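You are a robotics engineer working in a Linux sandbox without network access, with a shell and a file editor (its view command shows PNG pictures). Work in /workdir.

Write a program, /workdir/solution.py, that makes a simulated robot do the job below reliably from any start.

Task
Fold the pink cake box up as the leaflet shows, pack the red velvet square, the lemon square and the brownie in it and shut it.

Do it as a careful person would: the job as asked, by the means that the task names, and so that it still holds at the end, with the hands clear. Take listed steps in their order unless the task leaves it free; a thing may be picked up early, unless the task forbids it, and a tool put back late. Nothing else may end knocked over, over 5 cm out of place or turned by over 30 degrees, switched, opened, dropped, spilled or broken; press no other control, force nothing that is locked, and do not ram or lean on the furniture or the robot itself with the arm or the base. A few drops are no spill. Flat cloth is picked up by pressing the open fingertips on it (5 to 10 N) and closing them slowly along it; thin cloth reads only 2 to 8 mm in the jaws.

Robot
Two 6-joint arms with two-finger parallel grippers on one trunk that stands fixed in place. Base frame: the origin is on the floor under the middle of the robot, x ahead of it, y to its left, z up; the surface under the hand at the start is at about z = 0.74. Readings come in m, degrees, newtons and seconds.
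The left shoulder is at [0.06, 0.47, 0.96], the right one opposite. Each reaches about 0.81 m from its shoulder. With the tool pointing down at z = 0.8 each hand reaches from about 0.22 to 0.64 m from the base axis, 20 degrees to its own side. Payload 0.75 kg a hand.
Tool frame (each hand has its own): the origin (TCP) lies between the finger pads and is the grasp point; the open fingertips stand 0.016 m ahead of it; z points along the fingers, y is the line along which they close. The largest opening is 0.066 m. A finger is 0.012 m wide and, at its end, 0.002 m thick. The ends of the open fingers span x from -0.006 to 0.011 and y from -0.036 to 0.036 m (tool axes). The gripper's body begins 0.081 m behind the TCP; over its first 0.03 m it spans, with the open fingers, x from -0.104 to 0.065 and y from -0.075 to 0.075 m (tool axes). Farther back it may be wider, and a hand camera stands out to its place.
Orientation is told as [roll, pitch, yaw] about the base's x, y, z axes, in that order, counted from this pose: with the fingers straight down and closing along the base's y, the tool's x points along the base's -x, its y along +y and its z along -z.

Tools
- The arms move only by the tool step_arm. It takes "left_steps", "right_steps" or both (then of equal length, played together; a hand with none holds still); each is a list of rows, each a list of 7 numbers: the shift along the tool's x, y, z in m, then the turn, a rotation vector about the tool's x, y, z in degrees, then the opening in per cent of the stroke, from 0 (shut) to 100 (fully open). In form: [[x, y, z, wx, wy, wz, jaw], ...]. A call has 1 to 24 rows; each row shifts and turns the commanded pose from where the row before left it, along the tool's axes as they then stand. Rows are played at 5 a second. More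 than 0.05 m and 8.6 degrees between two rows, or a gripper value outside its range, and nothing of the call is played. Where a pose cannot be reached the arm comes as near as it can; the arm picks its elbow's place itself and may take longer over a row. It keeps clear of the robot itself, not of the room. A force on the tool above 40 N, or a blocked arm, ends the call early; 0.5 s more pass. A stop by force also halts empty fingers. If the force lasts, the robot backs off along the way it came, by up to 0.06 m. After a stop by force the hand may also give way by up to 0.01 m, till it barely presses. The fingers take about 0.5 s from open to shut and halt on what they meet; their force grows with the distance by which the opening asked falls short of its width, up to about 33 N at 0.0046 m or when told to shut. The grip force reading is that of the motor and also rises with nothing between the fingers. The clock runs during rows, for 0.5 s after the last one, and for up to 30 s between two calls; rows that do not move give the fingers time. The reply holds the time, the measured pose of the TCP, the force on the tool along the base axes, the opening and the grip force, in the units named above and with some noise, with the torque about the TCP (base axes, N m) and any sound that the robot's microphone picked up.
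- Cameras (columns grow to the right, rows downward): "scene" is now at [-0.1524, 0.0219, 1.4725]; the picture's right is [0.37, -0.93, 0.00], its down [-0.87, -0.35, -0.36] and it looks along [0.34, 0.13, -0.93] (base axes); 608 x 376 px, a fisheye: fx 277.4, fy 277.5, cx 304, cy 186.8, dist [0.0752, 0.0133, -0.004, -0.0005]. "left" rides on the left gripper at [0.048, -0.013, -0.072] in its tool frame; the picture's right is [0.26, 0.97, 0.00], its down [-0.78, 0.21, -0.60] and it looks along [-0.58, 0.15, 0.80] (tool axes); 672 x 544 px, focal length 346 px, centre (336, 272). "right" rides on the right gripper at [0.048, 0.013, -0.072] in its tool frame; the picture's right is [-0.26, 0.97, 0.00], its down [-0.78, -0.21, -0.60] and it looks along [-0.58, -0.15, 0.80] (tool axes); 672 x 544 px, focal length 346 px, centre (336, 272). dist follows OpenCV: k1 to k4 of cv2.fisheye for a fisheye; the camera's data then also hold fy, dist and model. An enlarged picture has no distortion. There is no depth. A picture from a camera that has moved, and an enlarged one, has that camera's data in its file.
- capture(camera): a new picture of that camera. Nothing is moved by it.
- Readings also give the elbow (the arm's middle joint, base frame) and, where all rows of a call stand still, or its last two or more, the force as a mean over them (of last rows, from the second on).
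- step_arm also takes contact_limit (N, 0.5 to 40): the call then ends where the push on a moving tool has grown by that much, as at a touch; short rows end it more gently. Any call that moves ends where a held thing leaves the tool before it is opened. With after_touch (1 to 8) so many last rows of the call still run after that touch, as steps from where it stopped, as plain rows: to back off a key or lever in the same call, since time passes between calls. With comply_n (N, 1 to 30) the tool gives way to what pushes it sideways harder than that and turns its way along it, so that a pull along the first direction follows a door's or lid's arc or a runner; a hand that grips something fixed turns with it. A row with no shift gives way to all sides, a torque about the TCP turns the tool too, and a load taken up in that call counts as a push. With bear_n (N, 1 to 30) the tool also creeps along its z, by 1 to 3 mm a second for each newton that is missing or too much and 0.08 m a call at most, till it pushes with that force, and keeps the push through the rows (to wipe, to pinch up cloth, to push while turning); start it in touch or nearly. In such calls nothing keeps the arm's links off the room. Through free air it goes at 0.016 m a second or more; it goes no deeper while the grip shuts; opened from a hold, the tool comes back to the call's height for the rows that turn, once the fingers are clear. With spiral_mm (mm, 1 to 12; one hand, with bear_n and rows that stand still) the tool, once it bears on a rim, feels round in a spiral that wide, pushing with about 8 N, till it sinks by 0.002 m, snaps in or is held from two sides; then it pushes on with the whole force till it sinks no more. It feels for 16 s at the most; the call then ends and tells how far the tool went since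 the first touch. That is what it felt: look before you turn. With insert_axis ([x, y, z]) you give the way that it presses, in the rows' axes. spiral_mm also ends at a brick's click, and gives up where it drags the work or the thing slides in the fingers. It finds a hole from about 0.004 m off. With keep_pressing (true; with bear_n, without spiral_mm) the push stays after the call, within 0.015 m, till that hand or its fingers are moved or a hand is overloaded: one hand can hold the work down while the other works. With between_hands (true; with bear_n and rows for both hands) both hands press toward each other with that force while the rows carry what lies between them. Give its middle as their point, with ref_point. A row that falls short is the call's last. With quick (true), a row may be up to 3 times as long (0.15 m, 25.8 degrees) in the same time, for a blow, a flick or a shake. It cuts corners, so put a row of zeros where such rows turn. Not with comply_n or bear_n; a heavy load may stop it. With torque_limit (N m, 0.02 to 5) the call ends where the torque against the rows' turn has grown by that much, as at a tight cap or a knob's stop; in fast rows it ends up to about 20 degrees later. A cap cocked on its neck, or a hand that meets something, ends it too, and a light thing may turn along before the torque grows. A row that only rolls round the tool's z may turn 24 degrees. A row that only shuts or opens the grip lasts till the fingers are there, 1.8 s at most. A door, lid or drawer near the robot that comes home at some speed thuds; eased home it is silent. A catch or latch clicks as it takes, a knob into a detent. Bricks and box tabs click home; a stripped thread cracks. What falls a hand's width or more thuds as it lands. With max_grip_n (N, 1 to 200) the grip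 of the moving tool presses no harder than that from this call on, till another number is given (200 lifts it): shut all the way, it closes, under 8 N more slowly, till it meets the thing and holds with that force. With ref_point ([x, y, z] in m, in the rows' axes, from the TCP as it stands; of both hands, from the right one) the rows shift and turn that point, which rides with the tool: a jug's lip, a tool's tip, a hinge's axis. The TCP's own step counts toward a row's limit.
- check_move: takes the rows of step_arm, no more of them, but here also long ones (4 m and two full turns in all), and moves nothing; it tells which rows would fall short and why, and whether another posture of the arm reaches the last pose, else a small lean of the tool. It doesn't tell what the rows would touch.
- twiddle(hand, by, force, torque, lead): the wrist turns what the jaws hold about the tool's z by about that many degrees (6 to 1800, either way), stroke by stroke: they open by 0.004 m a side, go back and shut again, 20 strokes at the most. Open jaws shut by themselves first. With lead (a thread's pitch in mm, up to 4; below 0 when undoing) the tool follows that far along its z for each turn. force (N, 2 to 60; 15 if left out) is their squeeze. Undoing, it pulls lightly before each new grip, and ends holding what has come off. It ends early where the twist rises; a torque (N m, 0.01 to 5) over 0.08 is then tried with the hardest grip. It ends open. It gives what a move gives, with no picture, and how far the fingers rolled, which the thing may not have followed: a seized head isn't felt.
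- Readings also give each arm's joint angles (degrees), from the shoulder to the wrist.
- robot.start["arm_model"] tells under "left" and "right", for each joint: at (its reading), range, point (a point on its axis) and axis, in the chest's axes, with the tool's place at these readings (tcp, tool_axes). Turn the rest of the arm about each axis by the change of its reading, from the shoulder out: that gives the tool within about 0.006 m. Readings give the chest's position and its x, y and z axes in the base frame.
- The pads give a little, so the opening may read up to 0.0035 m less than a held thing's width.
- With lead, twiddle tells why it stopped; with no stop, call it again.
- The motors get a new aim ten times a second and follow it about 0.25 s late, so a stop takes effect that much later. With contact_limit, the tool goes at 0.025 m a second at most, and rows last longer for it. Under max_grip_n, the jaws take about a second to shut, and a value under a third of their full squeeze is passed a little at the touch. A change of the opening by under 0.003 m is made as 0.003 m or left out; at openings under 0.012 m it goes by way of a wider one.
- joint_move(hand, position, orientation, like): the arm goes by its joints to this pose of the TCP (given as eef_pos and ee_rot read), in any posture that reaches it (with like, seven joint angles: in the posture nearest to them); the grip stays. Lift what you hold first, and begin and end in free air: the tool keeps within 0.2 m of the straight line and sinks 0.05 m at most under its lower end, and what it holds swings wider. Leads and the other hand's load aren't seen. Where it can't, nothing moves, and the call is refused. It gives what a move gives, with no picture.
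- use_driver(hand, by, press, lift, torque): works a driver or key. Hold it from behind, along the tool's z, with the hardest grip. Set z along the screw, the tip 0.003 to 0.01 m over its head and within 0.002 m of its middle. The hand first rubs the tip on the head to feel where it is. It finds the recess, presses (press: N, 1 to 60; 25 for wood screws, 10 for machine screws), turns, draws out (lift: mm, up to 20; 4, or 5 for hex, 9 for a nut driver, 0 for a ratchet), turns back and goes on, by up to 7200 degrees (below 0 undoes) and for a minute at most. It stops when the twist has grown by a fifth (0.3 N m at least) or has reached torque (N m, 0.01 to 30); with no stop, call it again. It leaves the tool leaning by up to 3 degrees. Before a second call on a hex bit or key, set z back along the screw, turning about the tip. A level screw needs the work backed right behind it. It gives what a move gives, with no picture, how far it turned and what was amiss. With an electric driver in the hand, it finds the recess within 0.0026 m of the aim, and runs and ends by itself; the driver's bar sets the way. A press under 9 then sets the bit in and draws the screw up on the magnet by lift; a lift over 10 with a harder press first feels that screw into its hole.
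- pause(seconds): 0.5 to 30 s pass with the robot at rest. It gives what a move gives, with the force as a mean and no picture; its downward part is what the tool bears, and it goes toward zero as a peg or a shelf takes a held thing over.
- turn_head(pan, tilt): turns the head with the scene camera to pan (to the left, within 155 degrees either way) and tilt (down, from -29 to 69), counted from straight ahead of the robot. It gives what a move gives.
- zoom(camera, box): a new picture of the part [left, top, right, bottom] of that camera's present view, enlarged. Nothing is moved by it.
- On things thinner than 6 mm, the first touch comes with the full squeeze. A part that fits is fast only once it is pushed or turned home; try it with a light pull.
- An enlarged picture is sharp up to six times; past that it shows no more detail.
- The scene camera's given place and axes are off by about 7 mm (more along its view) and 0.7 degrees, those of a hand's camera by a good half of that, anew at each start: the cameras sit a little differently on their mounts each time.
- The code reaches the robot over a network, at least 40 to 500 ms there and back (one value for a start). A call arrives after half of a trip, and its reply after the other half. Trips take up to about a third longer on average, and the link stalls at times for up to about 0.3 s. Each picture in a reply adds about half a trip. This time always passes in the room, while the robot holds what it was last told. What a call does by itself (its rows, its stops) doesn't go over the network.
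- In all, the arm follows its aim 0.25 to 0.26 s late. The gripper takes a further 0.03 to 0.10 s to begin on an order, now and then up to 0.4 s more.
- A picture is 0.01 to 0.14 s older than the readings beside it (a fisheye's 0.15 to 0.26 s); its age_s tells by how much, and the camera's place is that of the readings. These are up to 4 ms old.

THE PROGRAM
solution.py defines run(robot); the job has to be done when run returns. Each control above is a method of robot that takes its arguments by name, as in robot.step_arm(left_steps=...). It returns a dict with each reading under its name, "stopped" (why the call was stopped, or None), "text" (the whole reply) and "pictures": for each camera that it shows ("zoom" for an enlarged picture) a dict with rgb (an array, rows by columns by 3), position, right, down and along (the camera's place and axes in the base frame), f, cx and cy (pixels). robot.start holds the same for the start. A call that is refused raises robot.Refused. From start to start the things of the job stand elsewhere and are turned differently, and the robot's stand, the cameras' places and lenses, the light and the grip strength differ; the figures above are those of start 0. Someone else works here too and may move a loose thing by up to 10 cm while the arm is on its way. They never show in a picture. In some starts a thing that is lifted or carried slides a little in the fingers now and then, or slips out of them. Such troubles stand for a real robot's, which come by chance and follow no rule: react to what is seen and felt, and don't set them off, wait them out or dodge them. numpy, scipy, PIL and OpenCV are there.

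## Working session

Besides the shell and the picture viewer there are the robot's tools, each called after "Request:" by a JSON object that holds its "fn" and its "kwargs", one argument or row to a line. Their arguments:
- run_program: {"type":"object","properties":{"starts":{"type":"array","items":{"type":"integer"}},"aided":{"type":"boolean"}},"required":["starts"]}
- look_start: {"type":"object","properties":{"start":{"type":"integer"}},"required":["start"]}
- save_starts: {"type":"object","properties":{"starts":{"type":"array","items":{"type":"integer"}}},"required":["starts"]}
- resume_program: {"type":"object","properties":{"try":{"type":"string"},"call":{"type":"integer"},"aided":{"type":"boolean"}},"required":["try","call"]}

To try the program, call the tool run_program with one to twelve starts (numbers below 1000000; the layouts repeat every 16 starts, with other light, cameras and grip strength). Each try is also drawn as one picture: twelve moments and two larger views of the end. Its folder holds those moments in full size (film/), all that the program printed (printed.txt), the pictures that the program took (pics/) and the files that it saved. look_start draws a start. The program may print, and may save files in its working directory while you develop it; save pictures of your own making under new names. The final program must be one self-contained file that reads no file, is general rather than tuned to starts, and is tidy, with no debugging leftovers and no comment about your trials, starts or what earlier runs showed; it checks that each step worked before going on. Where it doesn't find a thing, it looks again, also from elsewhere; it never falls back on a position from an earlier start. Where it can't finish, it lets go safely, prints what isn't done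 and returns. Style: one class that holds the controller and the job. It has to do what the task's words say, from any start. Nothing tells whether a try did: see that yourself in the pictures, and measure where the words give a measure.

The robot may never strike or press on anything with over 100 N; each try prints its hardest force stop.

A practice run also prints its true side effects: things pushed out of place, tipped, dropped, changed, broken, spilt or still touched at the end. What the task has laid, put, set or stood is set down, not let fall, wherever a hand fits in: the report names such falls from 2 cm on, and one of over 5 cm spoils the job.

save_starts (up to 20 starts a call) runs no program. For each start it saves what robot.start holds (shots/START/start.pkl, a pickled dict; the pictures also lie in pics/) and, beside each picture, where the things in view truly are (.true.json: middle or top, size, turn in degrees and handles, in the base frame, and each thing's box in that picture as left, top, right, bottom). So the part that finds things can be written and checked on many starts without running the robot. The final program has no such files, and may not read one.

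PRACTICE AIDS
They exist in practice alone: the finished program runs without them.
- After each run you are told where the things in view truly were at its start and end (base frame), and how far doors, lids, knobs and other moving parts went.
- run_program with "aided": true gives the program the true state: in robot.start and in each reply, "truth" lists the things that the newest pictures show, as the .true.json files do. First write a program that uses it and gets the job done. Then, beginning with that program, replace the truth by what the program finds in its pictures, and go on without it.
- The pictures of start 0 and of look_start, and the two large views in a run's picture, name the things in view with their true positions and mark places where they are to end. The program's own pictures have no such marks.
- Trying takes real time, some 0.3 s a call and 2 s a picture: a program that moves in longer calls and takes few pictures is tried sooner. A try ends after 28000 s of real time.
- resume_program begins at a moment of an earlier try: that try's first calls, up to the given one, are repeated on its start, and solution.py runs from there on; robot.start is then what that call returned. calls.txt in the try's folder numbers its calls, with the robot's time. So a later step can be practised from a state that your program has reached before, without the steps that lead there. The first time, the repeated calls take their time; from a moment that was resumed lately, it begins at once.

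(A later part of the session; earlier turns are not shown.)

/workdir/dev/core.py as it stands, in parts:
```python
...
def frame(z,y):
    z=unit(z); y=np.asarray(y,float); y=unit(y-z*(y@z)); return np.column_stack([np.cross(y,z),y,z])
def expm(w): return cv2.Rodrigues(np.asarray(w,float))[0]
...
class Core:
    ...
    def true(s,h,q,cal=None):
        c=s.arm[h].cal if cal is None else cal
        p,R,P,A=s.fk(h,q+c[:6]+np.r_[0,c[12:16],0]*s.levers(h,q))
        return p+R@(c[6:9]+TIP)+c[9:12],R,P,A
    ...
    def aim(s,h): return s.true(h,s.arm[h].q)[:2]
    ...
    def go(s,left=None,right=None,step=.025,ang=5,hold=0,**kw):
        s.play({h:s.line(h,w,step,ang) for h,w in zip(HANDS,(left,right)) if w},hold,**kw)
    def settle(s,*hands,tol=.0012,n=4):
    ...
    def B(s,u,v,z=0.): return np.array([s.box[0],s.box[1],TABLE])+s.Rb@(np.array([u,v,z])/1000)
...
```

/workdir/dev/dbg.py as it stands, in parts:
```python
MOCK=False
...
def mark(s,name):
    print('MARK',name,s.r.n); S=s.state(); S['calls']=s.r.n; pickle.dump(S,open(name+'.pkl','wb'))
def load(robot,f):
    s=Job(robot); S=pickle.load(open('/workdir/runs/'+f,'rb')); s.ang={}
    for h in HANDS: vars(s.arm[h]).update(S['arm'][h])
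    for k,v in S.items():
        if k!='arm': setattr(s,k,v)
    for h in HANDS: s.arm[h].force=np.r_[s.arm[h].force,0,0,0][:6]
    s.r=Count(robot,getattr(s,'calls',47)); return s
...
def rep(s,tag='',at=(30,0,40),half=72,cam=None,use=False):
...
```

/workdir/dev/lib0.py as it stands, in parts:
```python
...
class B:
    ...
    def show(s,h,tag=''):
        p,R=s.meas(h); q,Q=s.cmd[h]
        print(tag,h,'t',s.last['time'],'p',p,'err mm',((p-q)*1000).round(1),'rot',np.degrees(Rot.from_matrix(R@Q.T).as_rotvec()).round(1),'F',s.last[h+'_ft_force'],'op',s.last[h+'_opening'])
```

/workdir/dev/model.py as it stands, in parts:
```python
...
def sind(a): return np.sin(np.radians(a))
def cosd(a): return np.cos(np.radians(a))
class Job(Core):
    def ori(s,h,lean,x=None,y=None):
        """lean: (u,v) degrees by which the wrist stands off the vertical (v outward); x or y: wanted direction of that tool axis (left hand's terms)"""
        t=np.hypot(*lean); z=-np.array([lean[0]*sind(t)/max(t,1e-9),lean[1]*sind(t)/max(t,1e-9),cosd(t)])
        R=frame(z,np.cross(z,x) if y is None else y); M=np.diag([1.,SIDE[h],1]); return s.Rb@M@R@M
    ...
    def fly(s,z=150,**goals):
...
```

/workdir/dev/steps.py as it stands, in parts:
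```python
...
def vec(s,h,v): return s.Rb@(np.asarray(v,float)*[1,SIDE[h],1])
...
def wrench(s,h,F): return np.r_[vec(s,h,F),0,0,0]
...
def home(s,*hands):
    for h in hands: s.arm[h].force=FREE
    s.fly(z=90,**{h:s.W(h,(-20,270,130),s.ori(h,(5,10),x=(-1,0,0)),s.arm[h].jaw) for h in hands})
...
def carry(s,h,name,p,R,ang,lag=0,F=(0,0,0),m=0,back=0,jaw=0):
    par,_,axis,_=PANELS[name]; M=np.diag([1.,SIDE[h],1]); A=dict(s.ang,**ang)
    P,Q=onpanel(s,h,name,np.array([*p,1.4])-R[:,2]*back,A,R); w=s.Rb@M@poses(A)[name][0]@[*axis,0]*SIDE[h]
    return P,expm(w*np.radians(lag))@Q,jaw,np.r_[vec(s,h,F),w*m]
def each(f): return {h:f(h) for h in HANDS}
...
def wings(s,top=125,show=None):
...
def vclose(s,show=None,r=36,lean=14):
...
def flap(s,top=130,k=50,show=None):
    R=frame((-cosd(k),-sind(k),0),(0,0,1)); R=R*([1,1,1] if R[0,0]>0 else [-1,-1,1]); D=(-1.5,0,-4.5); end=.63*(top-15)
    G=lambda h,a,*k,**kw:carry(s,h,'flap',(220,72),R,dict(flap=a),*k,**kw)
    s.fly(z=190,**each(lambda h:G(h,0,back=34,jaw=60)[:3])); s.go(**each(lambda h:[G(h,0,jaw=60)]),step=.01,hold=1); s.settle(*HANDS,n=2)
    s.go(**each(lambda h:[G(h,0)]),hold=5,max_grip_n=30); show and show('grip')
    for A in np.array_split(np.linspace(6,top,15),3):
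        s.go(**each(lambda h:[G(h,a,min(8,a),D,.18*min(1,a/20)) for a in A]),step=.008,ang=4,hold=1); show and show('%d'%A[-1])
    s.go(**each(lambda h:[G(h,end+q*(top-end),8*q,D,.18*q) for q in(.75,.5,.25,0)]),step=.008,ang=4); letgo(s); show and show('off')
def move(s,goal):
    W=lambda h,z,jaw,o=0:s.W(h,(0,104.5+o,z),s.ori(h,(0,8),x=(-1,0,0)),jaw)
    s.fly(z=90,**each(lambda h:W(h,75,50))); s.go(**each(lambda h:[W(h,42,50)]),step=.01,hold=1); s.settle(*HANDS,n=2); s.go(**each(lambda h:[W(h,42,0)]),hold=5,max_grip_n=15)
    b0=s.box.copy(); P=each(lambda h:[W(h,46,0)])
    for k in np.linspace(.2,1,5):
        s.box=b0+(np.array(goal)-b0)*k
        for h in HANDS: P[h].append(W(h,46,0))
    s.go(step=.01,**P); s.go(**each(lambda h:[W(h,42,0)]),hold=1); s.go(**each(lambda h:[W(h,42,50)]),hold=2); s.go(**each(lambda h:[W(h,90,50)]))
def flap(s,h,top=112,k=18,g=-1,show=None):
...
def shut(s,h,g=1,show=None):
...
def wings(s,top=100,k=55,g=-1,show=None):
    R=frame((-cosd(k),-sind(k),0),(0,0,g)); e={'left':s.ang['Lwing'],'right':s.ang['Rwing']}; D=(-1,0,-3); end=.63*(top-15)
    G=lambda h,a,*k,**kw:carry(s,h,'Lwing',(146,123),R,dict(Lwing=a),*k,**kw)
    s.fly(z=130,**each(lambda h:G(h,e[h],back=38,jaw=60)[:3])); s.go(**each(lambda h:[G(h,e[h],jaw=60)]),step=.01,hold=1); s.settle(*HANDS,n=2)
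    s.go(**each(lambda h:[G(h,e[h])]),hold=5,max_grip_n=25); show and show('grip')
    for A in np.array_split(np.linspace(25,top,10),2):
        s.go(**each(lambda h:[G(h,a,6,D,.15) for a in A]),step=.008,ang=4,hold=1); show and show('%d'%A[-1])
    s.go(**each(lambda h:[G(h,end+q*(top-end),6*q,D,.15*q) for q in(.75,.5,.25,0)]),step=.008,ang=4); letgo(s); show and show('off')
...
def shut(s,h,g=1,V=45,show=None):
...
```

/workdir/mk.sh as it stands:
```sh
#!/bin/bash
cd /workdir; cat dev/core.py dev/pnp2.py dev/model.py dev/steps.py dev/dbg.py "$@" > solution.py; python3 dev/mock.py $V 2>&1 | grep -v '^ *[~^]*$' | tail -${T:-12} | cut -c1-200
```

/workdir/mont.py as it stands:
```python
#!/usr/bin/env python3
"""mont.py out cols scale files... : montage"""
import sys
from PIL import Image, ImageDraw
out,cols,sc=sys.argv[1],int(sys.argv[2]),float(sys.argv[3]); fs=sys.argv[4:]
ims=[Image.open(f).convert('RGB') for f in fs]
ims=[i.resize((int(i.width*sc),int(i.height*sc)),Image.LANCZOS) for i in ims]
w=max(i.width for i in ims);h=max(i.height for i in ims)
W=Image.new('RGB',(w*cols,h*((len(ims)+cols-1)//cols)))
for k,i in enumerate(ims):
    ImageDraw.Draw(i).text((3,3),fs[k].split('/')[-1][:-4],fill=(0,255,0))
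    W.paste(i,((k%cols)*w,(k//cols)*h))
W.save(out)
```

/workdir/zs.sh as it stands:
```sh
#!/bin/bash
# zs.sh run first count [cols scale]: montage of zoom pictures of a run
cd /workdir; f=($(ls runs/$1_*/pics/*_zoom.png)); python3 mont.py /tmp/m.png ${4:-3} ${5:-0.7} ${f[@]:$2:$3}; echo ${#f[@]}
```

```bash
cd /workdir && cat >> dev/steps.py <<'EOF'
def standfront(s,h,to=88,show=None):
    R=frame((cosd(12),-sind(12),0),(0,0,1)); a0=s.ang['front']
    G=lambda a,*k,**kw:carry(s,h,'front',(-77,30),R,dict(front=a),*k,**kw)
    s.fly(z=110,**{h:G(a0,14,back=40,jaw=55)[:3]}); s.go(**{h:[G(a0,10,jaw=55)]},step=.01,hold=1); s.settle(h,n=2)
    s.go(**{h:[G(a0,4)]},hold=5,max_grip_n=200); show and show('grip')
    s.go(**{h:[G(a0+5,5,(0,0,-5),.1),G(to-8,7,(0,0,-10),.3),G(to,8,(0,0,-10),.35)]},step=.005,ang=3,hold=2); show and show('up')
    s.go(**{h:[G(to-3,0,(0,0,-3))]}); p,Q=s.aim(h); s.go(**{h:[(p,Q,30,FREE)]},hold=2); s.go(**{h:[(p-Q[:,2]*.05,Q)]}); show and show('off')
EOF
cat > dev/e27.py <<'EOF'
def run(robot):
    s=load(robot,'044_start7/c.pkl'); sh=lambda t:rep(s,t,at=(0,0,60),half=65); h='left'
    def look(**k): home(s,*HANDS); rep(s,'look',use=True); MOCK and s.ang.update(k)
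    standfront(s,h,show=sh); look(front=84); move(s,(.37,0,0)); look(); mark(s,'m')
    flap(s); look(flap=62); wings(s); look(Lwing=53,Rwing=53); vclose(s); look(Lwing=100,Rwing=100); mark(s,'c')
    shut(s,h,show=sh); look(); mark(s,'e')
EOF
T=34 ./mk.sh dev/e27.py | grep -v 'left body.*shut'
```

```text
mock ok 62 calls
CLEAR left body-flap 0 mm @ go:98 < move:487 < run:648
CLEAR left body-flap 1 mm @ fly:245 < home:334 < look:647
```

Request:
{"fn": "resume_program", "kwargs": {
  "try": "044_start7",
  "call": 323,
  "aided": true
}}

```text
start 7: the program ran to its end; ended at 700 s after 89 calls; force stops 0; side effects: none; picture: runs/051_start7/film.png
truly, at the start (base frame, m): pink cake box middle [0.347, -0.011, 0.741], turned -82.0 degrees; red velvet square middle [0.338, 0.334, 0.755], turned 145.0 degrees; pink cake box inside top [0.351, -0.011, 0.743], turned -82.0 degrees; lemon square middle [0.418, 0.264, 0.754], turned 124.0 degrees; brownie middle [0.433, -0.307, 0.752], turned -84.0 degrees; pink cake box front wall middle [0.275, -0.021, 0.741], turned to -0.0 degrees (shut 90.0, open 0.0); pink cake box right front ear middle [0.294, -0.144, 0.741], turned to -0.0 degrees (shut 90.0, open 0.0); pink cake box right outer wall middle [0.367, -0.147, 0.741], turned to -0.0 degrees (shut 90.0, open 0.0); pink cake box right wall top middle [0.371, -0.179, 0.741], turned to -0.0 degrees (shut 90.0, open 0.0); pink cake box back wall middle [0.42, -0.001, 0.741], turned to -0.0 degrees (shut 90.0, open 0.0); pink cake box right back ear middle [0.436, -0.124, 0.741], turned to 0.0 degrees (shut 90.0, open 0.0); pink cake box left front ear middle [0.259, 0.101, 0.741], turned to -0.0 degrees (shut 90.0, open 0.0); pink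 cake box right inner wall middle [0.376, -0.211, 0.741], turned to 0.0 degrees (shut 90.0, open 0.0); pink cake box left outer wall middle [0.328, 0.125, 0.741], turned to -0.0 degrees (shut 90.0, open 0.0); pink cake box left back ear middle [0.401, 0.121, 0.741], turned to 0.0 degrees (shut 90.0, open 0.0); pink cake box lid middle [0.491, 0.009, 0.741], turned to -0.0 degrees (shut 90.0, open 0.0)
truly, at the end (base frame, m): pink cake box middle [0.385, -0.012, 0.741], turned -71.0 degrees; red velvet square middle [0.338, 0.334, 0.755], turned 145.0 degrees; lemon square middle [0.399, 0.245, 0.754], turned 142.0 degrees; brownie middle [0.433, -0.307, 0.752], turned -84.0 degrees; pink cake box left wall top middle [0.351, 0.088, 0.8], turned to 87.0 degrees (shut 90.0, open 0.0); pink cake box left lid wing middle [0.352, 0.076, 0.809], turned to 99.1 degrees (shut 90.0, open 0.0); pink cake box left back ear middle [0.374, 0.096, 0.768], turned to 89.3 degrees (shut 90.0, open 0.0); pink cake box left outer wall middle [0.35, 0.091, 0.771], turned to 89.5 degrees (shut 90.0, open 0.0); butter cube middle [0.315, -0.433, 0.757], turned -85.0 degrees; pink cake box left inner wall middle [0.352, 0.084, 0.772], turned to 92.3 degrees (shut 90.0, open 0.0); pink cake box right wall top middle [0.419, -0.111, 0.8], turned to 86.9 degrees (shut 90.0, open 0.0); pink cake box left front ear middle [0.328, 0.08, 0.769], turned to 89.3 degrees (shut 90.0, open 0.0); pink cake box right lid wing middle [0.413, -0.101, 0.809], turned to 100.0 degrees (shut 90.0, open 0.0); creaming paddle middle [0.445, -0.46, 0.786], turned 0.0 degrees; pink cake box right outer wall middle [0.42, -0.114, 0.771], turned to 89.5 degrees (shut 90.0, open 0.0); pink cake box right inner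 wall middle [0.418, -0.108, 0.772], turned to 92.4 degrees (shut 90.0, open 0.0)
truly, parts that move: pink cake box front wall turns from 90 (shut) to 0 (open) degrees: -0 at the start, -0 to 91.4 on the way, 90.8 at the end; pink cake box right front ear turns from 90 (shut) to 0 (open) degrees: -0 at the start, -0 to 89.3 on the way, 89.3 at the end; pink cake box right outer wall turns from 90 (shut) to 0 (open) degrees: -0 at the start, -0 to 89.6 on the way, 89.5 at the end; pink cake box right wall top turns from 90 (shut) to 0 (open) degrees: -0 at the start, -0 to 91 on the way, 86.9 at the end; pink cake box back wall turns from 90 (shut) to 0 (open) degrees: -0 at the start, -0 to 91.3 on the way, 91.3 at the end; pink cake box right back ear turns from 90 (shut) to 0 (open) degrees: 0 at the start, 0 to 89.3 on the way, 89.3 at the end; pink cake box left front ear turns from 90 (shut) to 0 (open) degrees: -0 at the start, -0 to 89.4 on the way, 89.3 at the end; pink cake box right inner wall turns from 90 (shut) to 0 (open) degrees: 0 at the start, 0 to 92.7 on the way, 92.4 at the end
grip | front69 back70 Lfear89 Lbear89 Louter89 Ltop95 Linner85 Rfear89 Router89 Rtop91 Rinner88 | d -3.1 0.1 0.1 tilt 2 | l1,1,1 F1,-5,7 r-1,0,5 F4,1,-2
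up | front91 Ltop88 Linner91 Rtop88 Rinner92 | d -3.0 0.9 0.4 tilt 0 | l0,1,-2 F-6,7,11 r-1,0,5 F5,2,-2
off | Lwing16 | d -7.4 0.2 -0.3 tilt 0 | l1,-2,0 F9,-14,-3 r-1,0,6 F4,1,-1
look | Rwing3 | d -7.2 0.2 -0.2 tilt 0 | l2,-1,3 F11,-7,-3 r1,1,8 F-5,-1,-4
look |  | d -1.7 -1.2 0.3 tilt 0 | l2,1,2 F12,-6,-3 r1,2,4 F11,6,-3
MARK m 348
look | Lwing11 | d -5.4 -1.0 1.7 tilt 0 | l0,0,2 F13,-6,-2 r0,0,4 F6,2,-5
look | Lwing54 Rwing55 | d 1.1 0.3 -1.5 tilt 0 | l0,-2,4 F8,-6,-4 r-1,1,-2 F1,2,3
look | back89 lid8 Lwing99 Rbear89 Rwing100 | d 14.4 -18.8 1.9 tilt 0 | l0,-1,2 F12,-5,-2 r0,0,3 F13,5,-1
MARK c 389
wall | back91 lid18 flap95 | d 8.0 4.2 -2.3 tilt 0 | l1,5,-5 F11,-11,1 r-1,2,0 F-10,-7,4
45 | lid40 flap82 | d 17.0 7.6 6.9 tilt 1 | l6,2,10 F8,-6,8 r2,-2,-4 F-5,-6,1
64 | lid72 flap67 | d 19.1 9.5 8.7 tilt 0 | l-2,1,-6 F1,-4,8 r1,-1,-4 F-5,-4,1
down | lid85 flap51 | d 11.6 15.6 10.8 tilt 0 | l1,6,2 F8,-9,7 r1,0,-3 F-3,-3,2
wall | flap54 | d 13.7 16.7 11.7 tilt 0 | l2,6,3 F8,-8,6 r17,-5,-1 F-9,-6,2
press |  | d 13.7 16.8 11.7 tilt 0 | l2,6,5 F-4,5,31 r18,-5,-1 F-9,-5,3
MARK d 406
B off | lid87 flap35 | d 13.5 17.1 11.8 tilt 0 | l2,6,3 F-4,3,29 r1,0,2 F9,8,-7
off | lid51 flap50 | d 2.8 11.0 15.7 tilt 0 | l0,1,2 F0,0,-8 r0,0,2 F8,6,-6
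look |  | d 2.9 11.1 15.7 tilt 0 | l3,-1,6 F11,-6,-3 r-1,2,3 F-1,0,-7
MARK e 412
```

```bash
cd /workdir && ./zs.sh 051 8 10 4 0.5
```

```text
18
```

View /tmp/m.png

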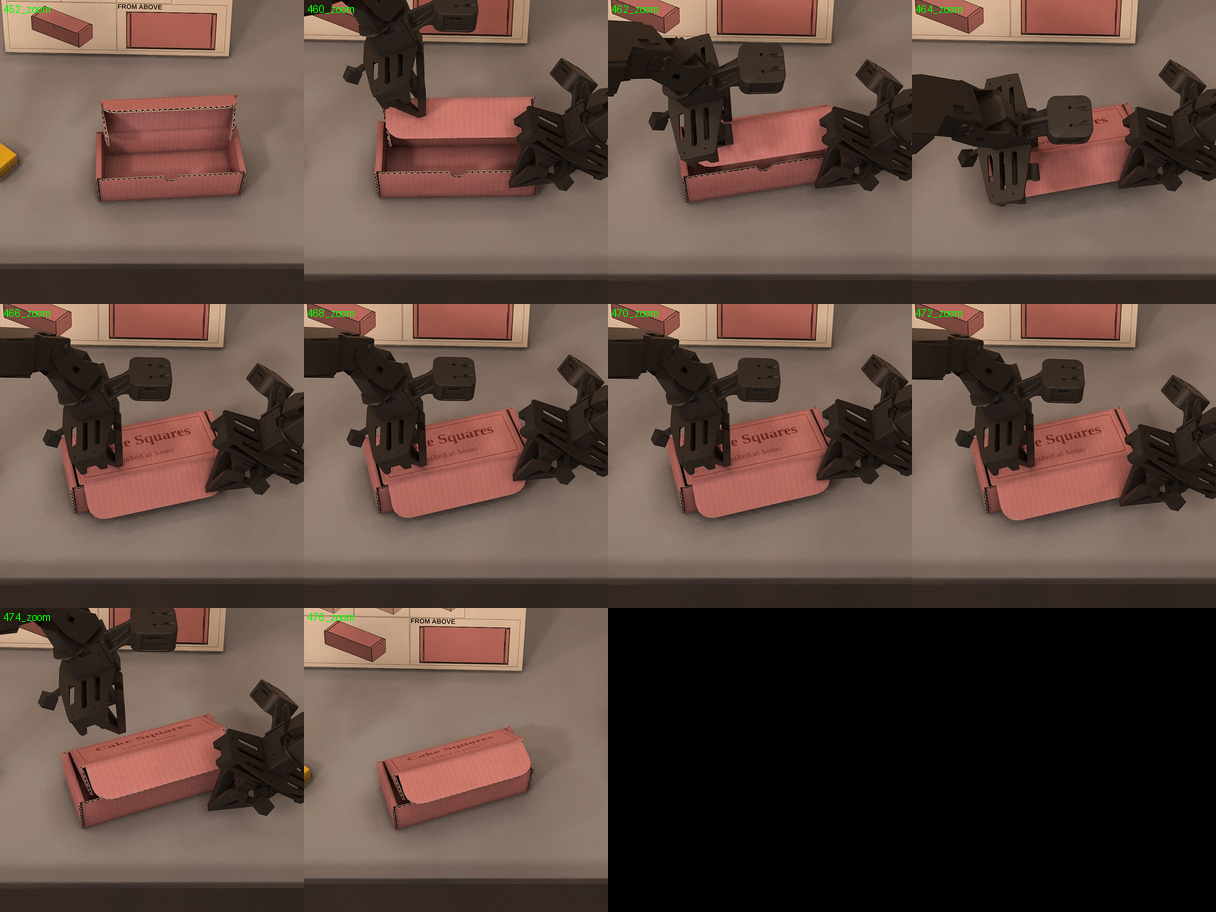

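```bash
cd /workdir
cat >> dev/steps.py <<'EOF'
def shut(s,V=58,L=48,r=28,show=None):
    D=lambda a:np.array([-sind(a),0,cosd(a)]); a0=s.ang['flap']; t0=s.ang['back']+s.ang['lid']-90
    Rt=lambda h,tilt:expm(-vec(s,h,(0,1,0))*SIDE[h]*np.radians(tilt))@s.ori(h,(0,L),y=(1,0,0))
    def place(h,p,tilt,op,F):
        R=Rt(h,tilt); return s.B(*(p*[1,SIDE[h],1]))-R[:,0]*.0049,R,op/.66,wrench(s,h,(F[0],0,-F[1]))
    def G(h,th,phi,tilt,gap=0,F=(0,0)):
        ridge=np.array([43,V,59.4])+84.2*D(th); f=ridge+r*D(th+phi)+(1.4+gap)*D(th+phi-90); y=D(tilt-90); n=D(th-90)
        op=np.clip((1.4+gap-(f-ridge)@n)/(y@n),0,64); return place(h,f+y*op/2,tilt,op,F)
    def P(h,th,tilt,op,F,gap=0): return place(h,np.array([43,V,59.4])+np.interp(th,[64,85],[52,68])*D(th)+(1.4+gap)*D(th-90)-D(tilt-90)*op/2,tilt,op,(0,F))
    s.fly(z=175,**each(lambda h:G(h,t0,a0,-25,12)[:3])); s.settle(*HANDS,n=2)
    for A in([(t0,a0+10,-25,0,(0,1)),(t0+3,88,-25,0,(0,3)),(t0+8,105,-20,0,(.5,4)),(t0+12,118,-12,0,(1,4))],[(a,116,a-30,0,(1,4)) for a in(30,40,47)],[(54,114,20,0,(1.5,4)),(60,111,23,0,(1.5,4)),(65,108,25,0,(1,4))]):
        s.go(**each(lambda h:[G(h,*a) for a in A]),step=.005,hold=1); show and show('%d'%A[-1][0])
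    s.go(**each(lambda h:[P(h,67,12,50,3),P(h,72,-5,40,3)]),step=.005,hold=1); show and show('72')
    s.go(**each(lambda h:[P(h,80,-8,20,4),P(h,90,-4,0,5)]),step=.005,hold=1); show and show('down')
    s.go(**each(lambda h:[P(h,93,-4,0,9)]),hold=3); show and show('press')
    s.go(**each(lambda h:[P(h,91,-4,0,0),P(h,90,-4,0,0,15),P(h,90,-4,0,0,60)]),step=.006); show and show('off')
EOF
cat > dev/e27.py <<'EOF'
def run(robot):
    s=load(robot,'051_start7/c.pkl'); sh=lambda t:rep(s,t,at=(0,0,60),half=65); h='left'
    def look(**k): home(s,*HANDS); rep(s,'look',use=True); MOCK and s.ang.update(k)
    shut(s,show=sh); look(); mark(s,'e')
EOF
T=34 ./mk.sh dev/e27.py
```

```text
CLEAR left body-flap 1 mm @ fly:245 < shut:583 < run:664
CLEAR right body-flap 0 mm @ fly:245 < shut:583 < run:664
Traceback (most recent call last):
  File "/workdir/dev/mock.py", line 43, in <module>
    try: G['run'](m); print('mock ok',m.n,'calls')
  File "/workdir/solution.py", line 664, in run
    shut(s,show=sh); look(); mark(s,'e')
  File "/workdir/solution.py", line 585, in shut
    s.go(**each(lambda h:[G(h,*a) for a in A]),step=.005,hold=1); show and show('%d'%A[-1][0])
  File "/workdir/solution.py", line 98, in go
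    s.play({h:s.line(h,w,step,ang) for h,w in zip(HANDS,(left,right)) if w},hold,**kw)
  File "/workdir/solution.py", line 70, in line
    if e>.003: raise RuntimeError(f'unreachable {h} {e:.3f} {np.degrees(q).round(0)}')
RuntimeError: unreachable left 0.015 [  50.   26.  117.  136.   20. -173.]
```

```bash
cd /workdir && python3 - <<'EOF'
p='dev/steps.py'; t=open(p).read()
t=t.replace("def shut(s,V=58,L=48,r=28,","def shut(s,V=68,L=29,r=28,").replace("[(a,116,a-30,0,(1,4)) for a in(30,40,47)],[(54,114,20,0,(1.5,4)),(60,111,23,0,(1.5,4)),(65,108,25,0,(1,4))]","[(a,116,a*.4-14,0,(1,4)) for a in(30,40,47)],[(54,114,6,0,(1.5,4)),(60,111,7,0,(1.5,4)),(65,108,8,0,(1,4))]").replace("P(h,67,12,50,3)","P(h,67,2,50,3)").replace("s.fly(z=175,**each","s.fly(z=190,**each").replace("a0,-25,12)[:3]","a0,-18,12)[:3]").replace("[(t0,a0+10,-25,0,(0,1)),(t0+3,88,-25,0,(0,3)),(t0+8,105,-20,0,(.5,4)),(t0+12,118,-12,0,(1,4))]","[(t0,a0+10,-18,0,(0,1)),(t0+3,88,-18,0,(0,3)),(t0+8,105,-14,0,(.5,4)),(t0+12,118,-8,0,(1,4))]")
open(p,'w').write(t)
EOF
T=34 ./mk.sh dev/e27.py
```

```text
mock ok 10 calls
CLEAR left body-flap 6 mm @ fly:245 < shut:583 < run:664
CLEAR right body-flap 5 mm @ fly:245 < shut:583 < run:664
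CLEAR left body-flap 1 mm @ go:98 < shut:585 < run:664
CLEAR right body-flap 1 mm @ go:98 < shut:585 < run:664
CLEAR left body-flap 1 mm @ go:98 < shut:586 < run:664
CLEAR right body-flap 1 mm @ go:98 < shut:586 < run:664
CLEAR left body-flap 0 mm @ go:98 < shut:587 < run:664
CLEAR right body-flap 0 mm @ go:98 < shut:587 < run:664
CLEAR left body-flap 1 mm @ go:98 < shut:588 < run:664
CLEAR right body-flap 1 mm @ go:98 < shut:588 < run:664
CLEAR left body-flap 0 mm @ go:98 < shut:589 < run:664
CLEAR right body-flap 0 mm @ go:98 < shut:589 < run:664
```

Request:
{"fn": "resume_program", "kwargs": {
  "try": "051_start7",
  "call": 389,
  "aided": true
}}

```text
start 7: the program ran to its end; ended at 696 s after 20 calls; force stops 0; side effects: none; picture: runs/052_start7/film.png
truly, at the start (base frame, m): pink cake box middle [0.347, -0.011, 0.741], turned -82.0 degrees; red velvet square middle [0.338, 0.334, 0.755], turned 145.0 degrees; pink cake box inside top [0.351, -0.011, 0.743], turned -82.0 degrees; lemon square middle [0.418, 0.264, 0.754], turned 124.0 degrees; brownie middle [0.433, -0.307, 0.752], turned -84.0 degrees; pink cake box front wall middle [0.275, -0.021, 0.741], turned to -0.0 degrees (shut 90.0, open 0.0); pink cake box right front ear middle [0.294, -0.144, 0.741], turned to -0.0 degrees (shut 90.0, open 0.0); pink cake box right outer wall middle [0.367, -0.147, 0.741], turned to -0.0 degrees (shut 90.0, open 0.0); pink cake box right wall top middle [0.371, -0.179, 0.741], turned to -0.0 degrees (shut 90.0, open 0.0); pink cake box back wall middle [0.42, -0.001, 0.741], turned to -0.0 degrees (shut 90.0, open 0.0); pink cake box right back ear middle [0.436, -0.124, 0.741], turned to 0.0 degrees (shut 90.0, open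 0.0); pink cake box left front ear middle [0.259, 0.101, 0.741], turned to -0.0 degrees (shut 90.0, open 0.0); pink cake box right inner wall middle [0.376, -0.211, 0.741], turned to 0.0 degrees (shut 90.0, open 0.0); pink cake box left outer wall middle [0.328, 0.125, 0.741], turned to -0.0 degrees (shut 90.0, open 0.0); pink cake box left back ear middle [0.401, 0.121, 0.741], turned to 0.0 degrees (shut 90.0, open 0.0); pink cake box lid middle [0.491, 0.009, 0.741], turned to -0.0 degrees (shut 90.0, open 0.0)
truly, at the end (base frame, m): pink cake box middle [0.398, -0.022, 0.741], turned -87.0 degrees; red velvet square middle [0.338, 0.334, 0.755], turned 145.0 degrees; lemon square middle [0.399, 0.245, 0.754], turned 142.0 degrees; brownie middle [0.433, -0.307, 0.752], turned -84.0 degrees; pink cake box left wall top middle [0.392, 0.083, 0.8], turned to 87.0 degrees (shut 90.0, open 0.0); pink cake box right wall top middle [0.404, -0.127, 0.8], turned to 86.9 degrees (shut 90.0, open 0.0); butter cube middle [0.315, -0.433, 0.757], turned -85.0 degrees; pink cake box left outer wall middle [0.392, 0.087, 0.771], turned to 89.5 degrees (shut 90.0, open 0.0); pink cake box left front ear middle [0.367, 0.082, 0.769], turned to 89.3 degrees (shut 90.0, open 0.0); pink cake box right outer wall middle [0.404, -0.13, 0.771], turned to 89.5 degrees (shut 90.0, open 0.0); pink cake box right front ear middle [0.379, -0.128, 0.769], turned to 89.3 degrees (shut 90.0, open 0.0); pink cake box left lid wing middle [0.394, 0.072, 0.786], turned to 99.2 degrees (shut 90.0, open 0.0); pink cake box left inner wall middle [0.392, 0.079, 0.772], turned to 92.3 degrees (shut 90.0, open 0.0); pink cake box right lid wing middle [0.404, -0.115, 0.786], turned to 100.0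 degrees (shut 90.0, open 0.0); pink cake box right inner wall middle [0.404, -0.123, 0.772], turned to 92.4 degrees (shut 90.0, open 0.0); pink cake box left back ear middle [0.418, 0.085, 0.769], turned to 89.3 degrees (shut 90.0, open 0.0)
truly, parts that move: pink cake box front wall turns from 90 (shut) to 0 (open) degrees: -0 at the start, -0 to 91.2 on the way, 90.8 at the end; pink cake box right front ear turns from 90 (shut) to 0 (open) degrees: -0 at the start, -0 to 89.3 on the way, 89.3 at the end; pink cake box right outer wall turns from 90 (shut) to 0 (open) degrees: -0 at the start, -0 to 89.6 on the way, 89.5 at the end; pink cake box right wall top turns from 90 (shut) to 0 (open) degrees: -0 at the start, -0 to 91 on the way, 86.9 at the end; pink cake box back wall turns from 90 (shut) to 0 (open) degrees: -0 at the start, -0 to 69.5 on the way, 69.4 at the end; pink cake box right back ear turns from 90 (shut) to 0 (open) degrees: 0 at the start, 0 to 89.3 on the way, 89.3 at the end; pink cake box left front ear turns from 90 (shut) to 0 (open) degrees: -0 at the start, -0 to 89.3 on the way, 89.3 at the end; pink cake box right inner wall turns from 90 (shut) to 0 (open) degrees: 0 at the start, 0 to 92.7 on the way, 92.4 at the end
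19 | back91 lid21 flap116 Lwing99 Louter90 Ltop87 Linner92 Rbear89 Rwing100 Router90 Rtop87 Rinner92 | d 3.8 0.3 -0.1 tilt 0 | l3,4,-1 F12,-11,0 r2,-5,-1 F12,9,0
47 | front91 lid41 Rfear89 | d 4.2 0.6 0.2 tilt 0 | l6,4,3 F10,-8,0 r5,-2,4 F10,7,1
65 | lid68 Lfear89 | d 7.0 1.1 0.4 tilt 0 | l3,3,-3 F1,0,5 r4,0,-1 F3,2,9
72 | lid70 flap104 | d -10.8 0.2 2.9 tilt 0 | l-1,3,-4 F-10,10,2 r-1,1,-2 F-10,-7,6
down | front103 back74 lid91 Lbear89 | d -5.8 0.3 2.3 tilt 13 | l6,4,10 F0,7,25 r7,2,11 F8,1,25
press |  | d -5.6 0.2 2.3 tilt 13 | l6,3,13 F-5,11,28 r6,2,14 F0,-2,32
off | front89 lid82 flap95 | d 16.2 1.1 0.1 tilt 0 | l-1,-1,0 F-1,0,-10 r1,2,4 F-1,-2,-8
look |  | d 16.0 1.0 0.0 tilt 0 | l-1,-1,2 F11,-7,-4 r2,1,5 F11,6,-3
MARK e 409
```

```bash
cd /workdir && ./zs.sh 052 1 8 4 0.5
```

```text
9
```

View /tmp/m.png

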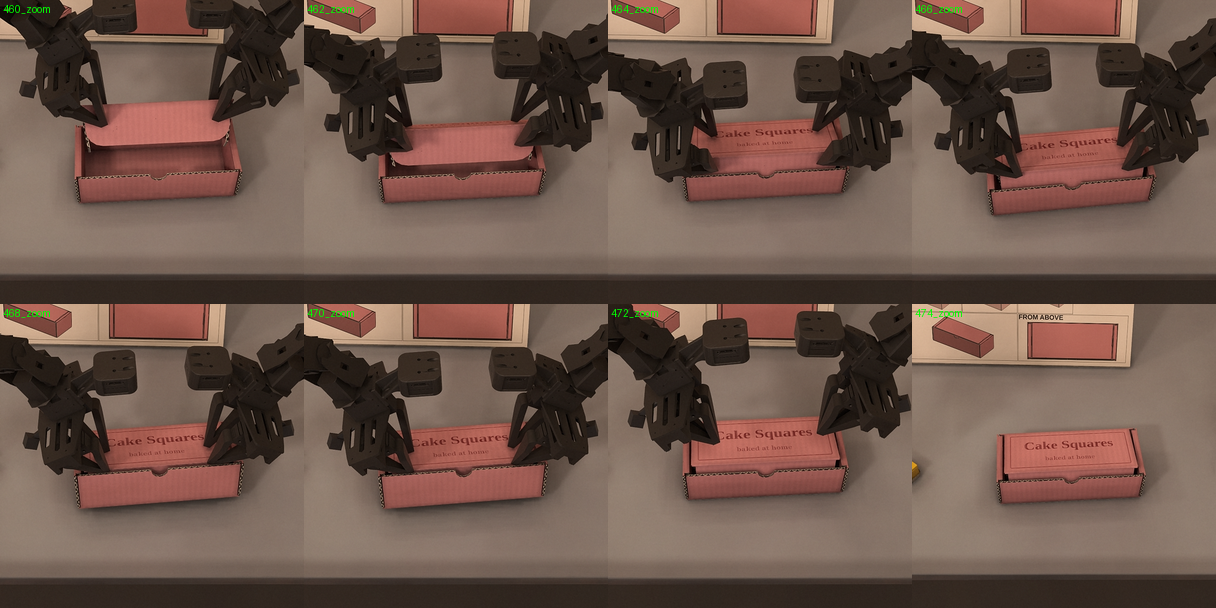

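```bash
cd /workdir && cat >> dev/steps.py <<'EOF'
def presslid(s,F=9,show=None):
    W=lambda h,z,F=0:s.W(h,(-26,55,z),s.ori(h,(0,16),x=(-1,0,0)),0,(0,0,-1))+(wrench(s,h,(0,0,-F)),)
    s.fly(z=110,**each(lambda h:W(h,90)[:3])); s.settle(*HANDS,n=2)
    s.go(**each(lambda h:[W(h,72),W(h,58,5),W(h,57,F)]),step=.003,hold=3); show and show('press')
    s.go(**each(lambda h:[W(h,60,1),W(h,70),W(h,100)]),step=.005); show and show('off')
EOF
cat > dev/e28.py <<'EOF'
def run(robot):
    s=load(robot,'052_start7/e.pkl'); sh=lambda t:rep(s,t,at=(0,0,60),half=50); h='left'
    def look(**k): home(s,*HANDS); rep(s,'look',at=(0,0,60),half=50,use=True); MOCK and s.ang.update(k)
    presslid(s,show=sh); look(); print(s.ang); s.r.pause(seconds=30); look(); print(s.ang); mark(s,'e')
EOF
T=34 ./mk.sh dev/e28.py
```

```text
mock ok 7 calls
CLEAR left body-lid 0 mm @ fly:245 < presslid:592 < run:669
CLEAR left body-flap 2 mm @ fly:245 < presslid:592 < run:669
CLEAR right body-lid 0 mm @ fly:245 < presslid:592 < run:669
CLEAR right body-flap 2 mm @ fly:245 < presslid:592 < run:669
```

Request:
{"fn": "resume_program", "kwargs": {
  "try": "052_start7",
  "call": 409,
  "aided": true
}}

```text
start 7: the program ran to its end; ended at 743 s after 13 calls; force stops 0; side effects: none; picture: runs/053_start7/film.png
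truly, at the start (base frame, m): pink cake box middle [0.347, -0.011, 0.741], turned -82.0 degrees; red velvet square middle [0.338, 0.334, 0.755], turned 145.0 degrees; pink cake box inside top [0.351, -0.011, 0.743], turned -82.0 degrees; lemon square middle [0.418, 0.264, 0.754], turned 124.0 degrees; brownie middle [0.433, -0.307, 0.752], turned -84.0 degrees; pink cake box front wall middle [0.275, -0.021, 0.741], turned to -0.0 degrees (shut 90.0, open 0.0); pink cake box right front ear middle [0.294, -0.144, 0.741], turned to -0.0 degrees (shut 90.0, open 0.0); pink cake box right outer wall middle [0.367, -0.147, 0.741], turned to -0.0 degrees (shut 90.0, open 0.0); pink cake box right wall top middle [0.371, -0.179, 0.741], turned to -0.0 degrees (shut 90.0, open 0.0); pink cake box back wall middle [0.42, -0.001, 0.741], turned to -0.0 degrees (shut 90.0, open 0.0); pink cake box right back ear middle [0.436, -0.124, 0.741], turned to 0.0 degrees (shut 90.0, open 0.0); pink cake box left front ear middle [0.259, 0.101, 0.741], turned to -0.0 degrees (shut 90.0, open 0.0); pink cake box right inner wall middle [0.376, -0.211, 0.741], turned to 0.0 degrees (shut 90.0, open 0.0); pink cake box left outer wall middle [0.328, 0.125, 0.741], turned to -0.0 degrees (shut 90.0, open 0.0); pink cake box left back ear middle [0.401, 0.121, 0.741], turned to 0.0 degrees (shut 90.0, open 0.0); pink cake box lid middle [0.491, 0.009, 0.741], turned to -0.0 degrees (shut 90.0, open 0.0)
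truly, at the end (base frame, m): pink cake box middle [0.399, -0.024, 0.741], turned -87.0 degrees; red velvet square middle [0.338, 0.334, 0.755], turned 145.0 degrees; lemon square middle [0.399, 0.245, 0.754], turned 142.0 degrees; brownie middle [0.433, -0.307, 0.752], turned -84.0 degrees; pink cake box right wall top middle [0.406, -0.129, 0.8], turned to 86.9 degrees (shut 90.0, open 0.0); pink cake box left wall top middle [0.393, 0.081, 0.8], turned to 87.0 degrees (shut 90.0, open 0.0); pink cake box right outer wall middle [0.406, -0.132, 0.771], turned to 89.5 degrees (shut 90.0, open 0.0); pink cake box left outer wall middle [0.393, 0.085, 0.771], turned to 89.5 degrees (shut 90.0, open 0.0); butter cube middle [0.315, -0.433, 0.757], turned -85.0 degrees; pink cake box right front ear middle [0.38, -0.13, 0.769], turned to 89.3 degrees (shut 90.0, open 0.0); pink cake box left front ear middle [0.368, 0.08, 0.769], turned to 89.3 degrees (shut 90.0, open 0.0); creaming paddle middle [0.445, -0.46, 0.786], turned 0.0 degrees; pink cake box right inner wall middle [0.406, -0.125, 0.772], turned to 92.4 degrees (shut 90.0, open 0.0); pink cake box left inner wall middle [0.393, 0.078, 0.772], turned to 92.3 degrees (shut 90.0, open 0.0); pink cake box right lid wing middle [0.407, -0.117, 0.777], turned to 100.0 degrees (shut 90.0, open 0.0); pink cake box left lid wing middle [0.396, 0.07, 0.777], turned to 99.2 degrees (shut 90.0, open 0.0)
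truly, parts that move: pink cake box front wall turns from 90 (shut) to 0 (open) degrees: -0 at the start, -0 to 90.6 on the way, 89 at the end; pink cake box right front ear turns from 90 (shut) to 0 (open) degrees: -0 at the start, -0 to 89.3 on the way, 89.3 at the end; pink cake box right outer wall turns from 90 (shut) to 0 (open) degrees: -0 at the start, -0 to 89.5 on the way, 89.5 at the end; pink cake box right wall top turns from 90 (shut) to 0 (open) degrees: -0 at the start, -0 to 86.9 on the way, 86.9 at the end; pink cake box back wall turns from 90 (shut) to 0 (open) degrees: -0 at the start, -0 to 90.3 on the way, 90.3 at the end; pink cake box right back ear turns from 90 (shut) to 0 (open) degrees: 0 at the start, 0 to 0 on the way, 0 at the end; pink cake box left front ear turns from 90 (shut) to 0 (open) degrees: -0 at the start, -0 to 89.3 on the way, 89.3 at the end; pink cake box right inner wall turns from 90 (shut) to 0 (open) degrees: 0 at the start, 0 to 92.4 on the way, 92.4 at the end
press | front89 lid92 flap88 Lfear89 Lwing99 Louter90 Ltop87 Linner92 Rfear89 Rwing100 Router90 Rtop87 Rinner92 | d 1.1 -1.8 0.3 tilt 0 | l0,4,-2 F3,-4,17 r-1,0,-1 F1,2,15
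off |  | d 1.3 -2.0 0.2 tilt 0 | l1,2,0 F0,0,-8 r0,2,3 F-1,-1,-8
look |  | d 1.3 -2.0 0.2 tilt 0 | l3,0,4 F12,-7,-3 r4,1,4 F12,5,-3
{'Router': 89.5, 'Louter': 89.5, 'Rtop': 86.9, 'Ltop': 87.0, 'Rfear': 89.3, 'Lfear': 89.3, 'Rinner': 92.4, 'Rbear': 89.3, 'Lbear': 89.3, 'Linner': 92.3, 'front': np.float64(88.85580697225151), 'Lwing': 99.2, 'Rwing': 100.0, 'lid': 91.5, 'flap': 88.1, 'back': np.float64(74.95355042627548)}
look |  | d 0.0 0.0 0.0 tilt 0 | l0,2,0 F-10,6,0 r1,1,0 F-11,-4,-1
{'Router': 89.5, 'Louter': 89.5, 'Rtop': 86.9, 'Ltop': 87.0, 'Rfear': 89.3, 'Lfear': 89.3, 'Rinner': 92.4, 'Rbear': 89.3, 'Lbear': 89.3, 'Linner': 92.3, 'front': np.float64(88.85580697225151), 'Lwing': 99.2, 'Rwing': 100.0, 'lid': 91.5, 'flap': 88.1, 'back': np.float64(74.95355042627548)}
MARK e 422
```

```bash
cd /workdir && ./zs.sh 053 1 4 4 0.5
```

```text
5
```

View /tmp/m.png

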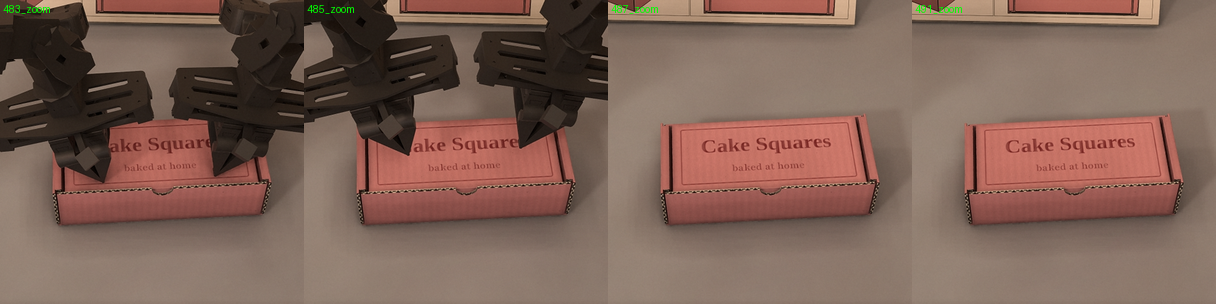

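```bash
cd /workdir
ls runs/*/v*.pk | wc -l; python3 - <<'EOF'
import pickle,cv2,numpy as np
a=pickle.load(open('/workdir/runs/044_start7/v323.pk','rb'))['pic']; print({k:(v if k!='rgb' else v.shape) for k,v in a.items()})
import glob
f=sorted(glob.glob('/workdir/runs/031_start7/v*.pk'))[-1]; b=pickle.load(open(f,'rb'))['pic']
A=cv2.resize(a['rgb'][200:450,140:500],None,fx=1.8,fy=1.8,interpolation=cv2.INTER_CUBIC); B=cv2.resize(b['rgb'][200:450,20:380],None,fx=1.8,fy=1.8,interpolation=cv2.INTER_CUBIC)
cv2.imwrite('/tmp/m.png',np.hstack([A,B])[...,::-1])
import json
for k in range(16):
    T=json.load(open(glob.glob(f'/workdir/shots/{k}/pics/*scene.true.json')[0])); T=T if isinstance(T,list) else T.get('things',T)
    print([t['foot_top_z'] for t in T if t['name']=='pink cake box'],end='')
EOF
```

```text
298
{'position': array([-1.268e-01, -1.000e-04,  1.493e+00]), 'right': array([-0.0014, -1.    ,  0.    ]), 'down': array([-0.7878,  0.0011, -0.616 ]), 'along': array([ 0.616 , -0.0009, -0.7878]), 'f': 1128.4, 'cx': 286.1, 'cy': 285.4, 'age_s': 0.246, 'rgb': (608, 608, 3)}
[[0.74, 0.743]][[0.74, 0.743]][[0.74, 0.743]][[0.74, 0.743]][[0.74, 0.743]][[0.74, 0.743]][[0.74, 0.743]][[0.74, 0.743]][[0.74, 0.743]][[0.74, 0.743]][[0.74, 0.743]][[0.74, 0.743]][[0.74, 0.743]][[0.74, 0.743]][[0.74, 0.743]][[0.74, 0.743]]
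```

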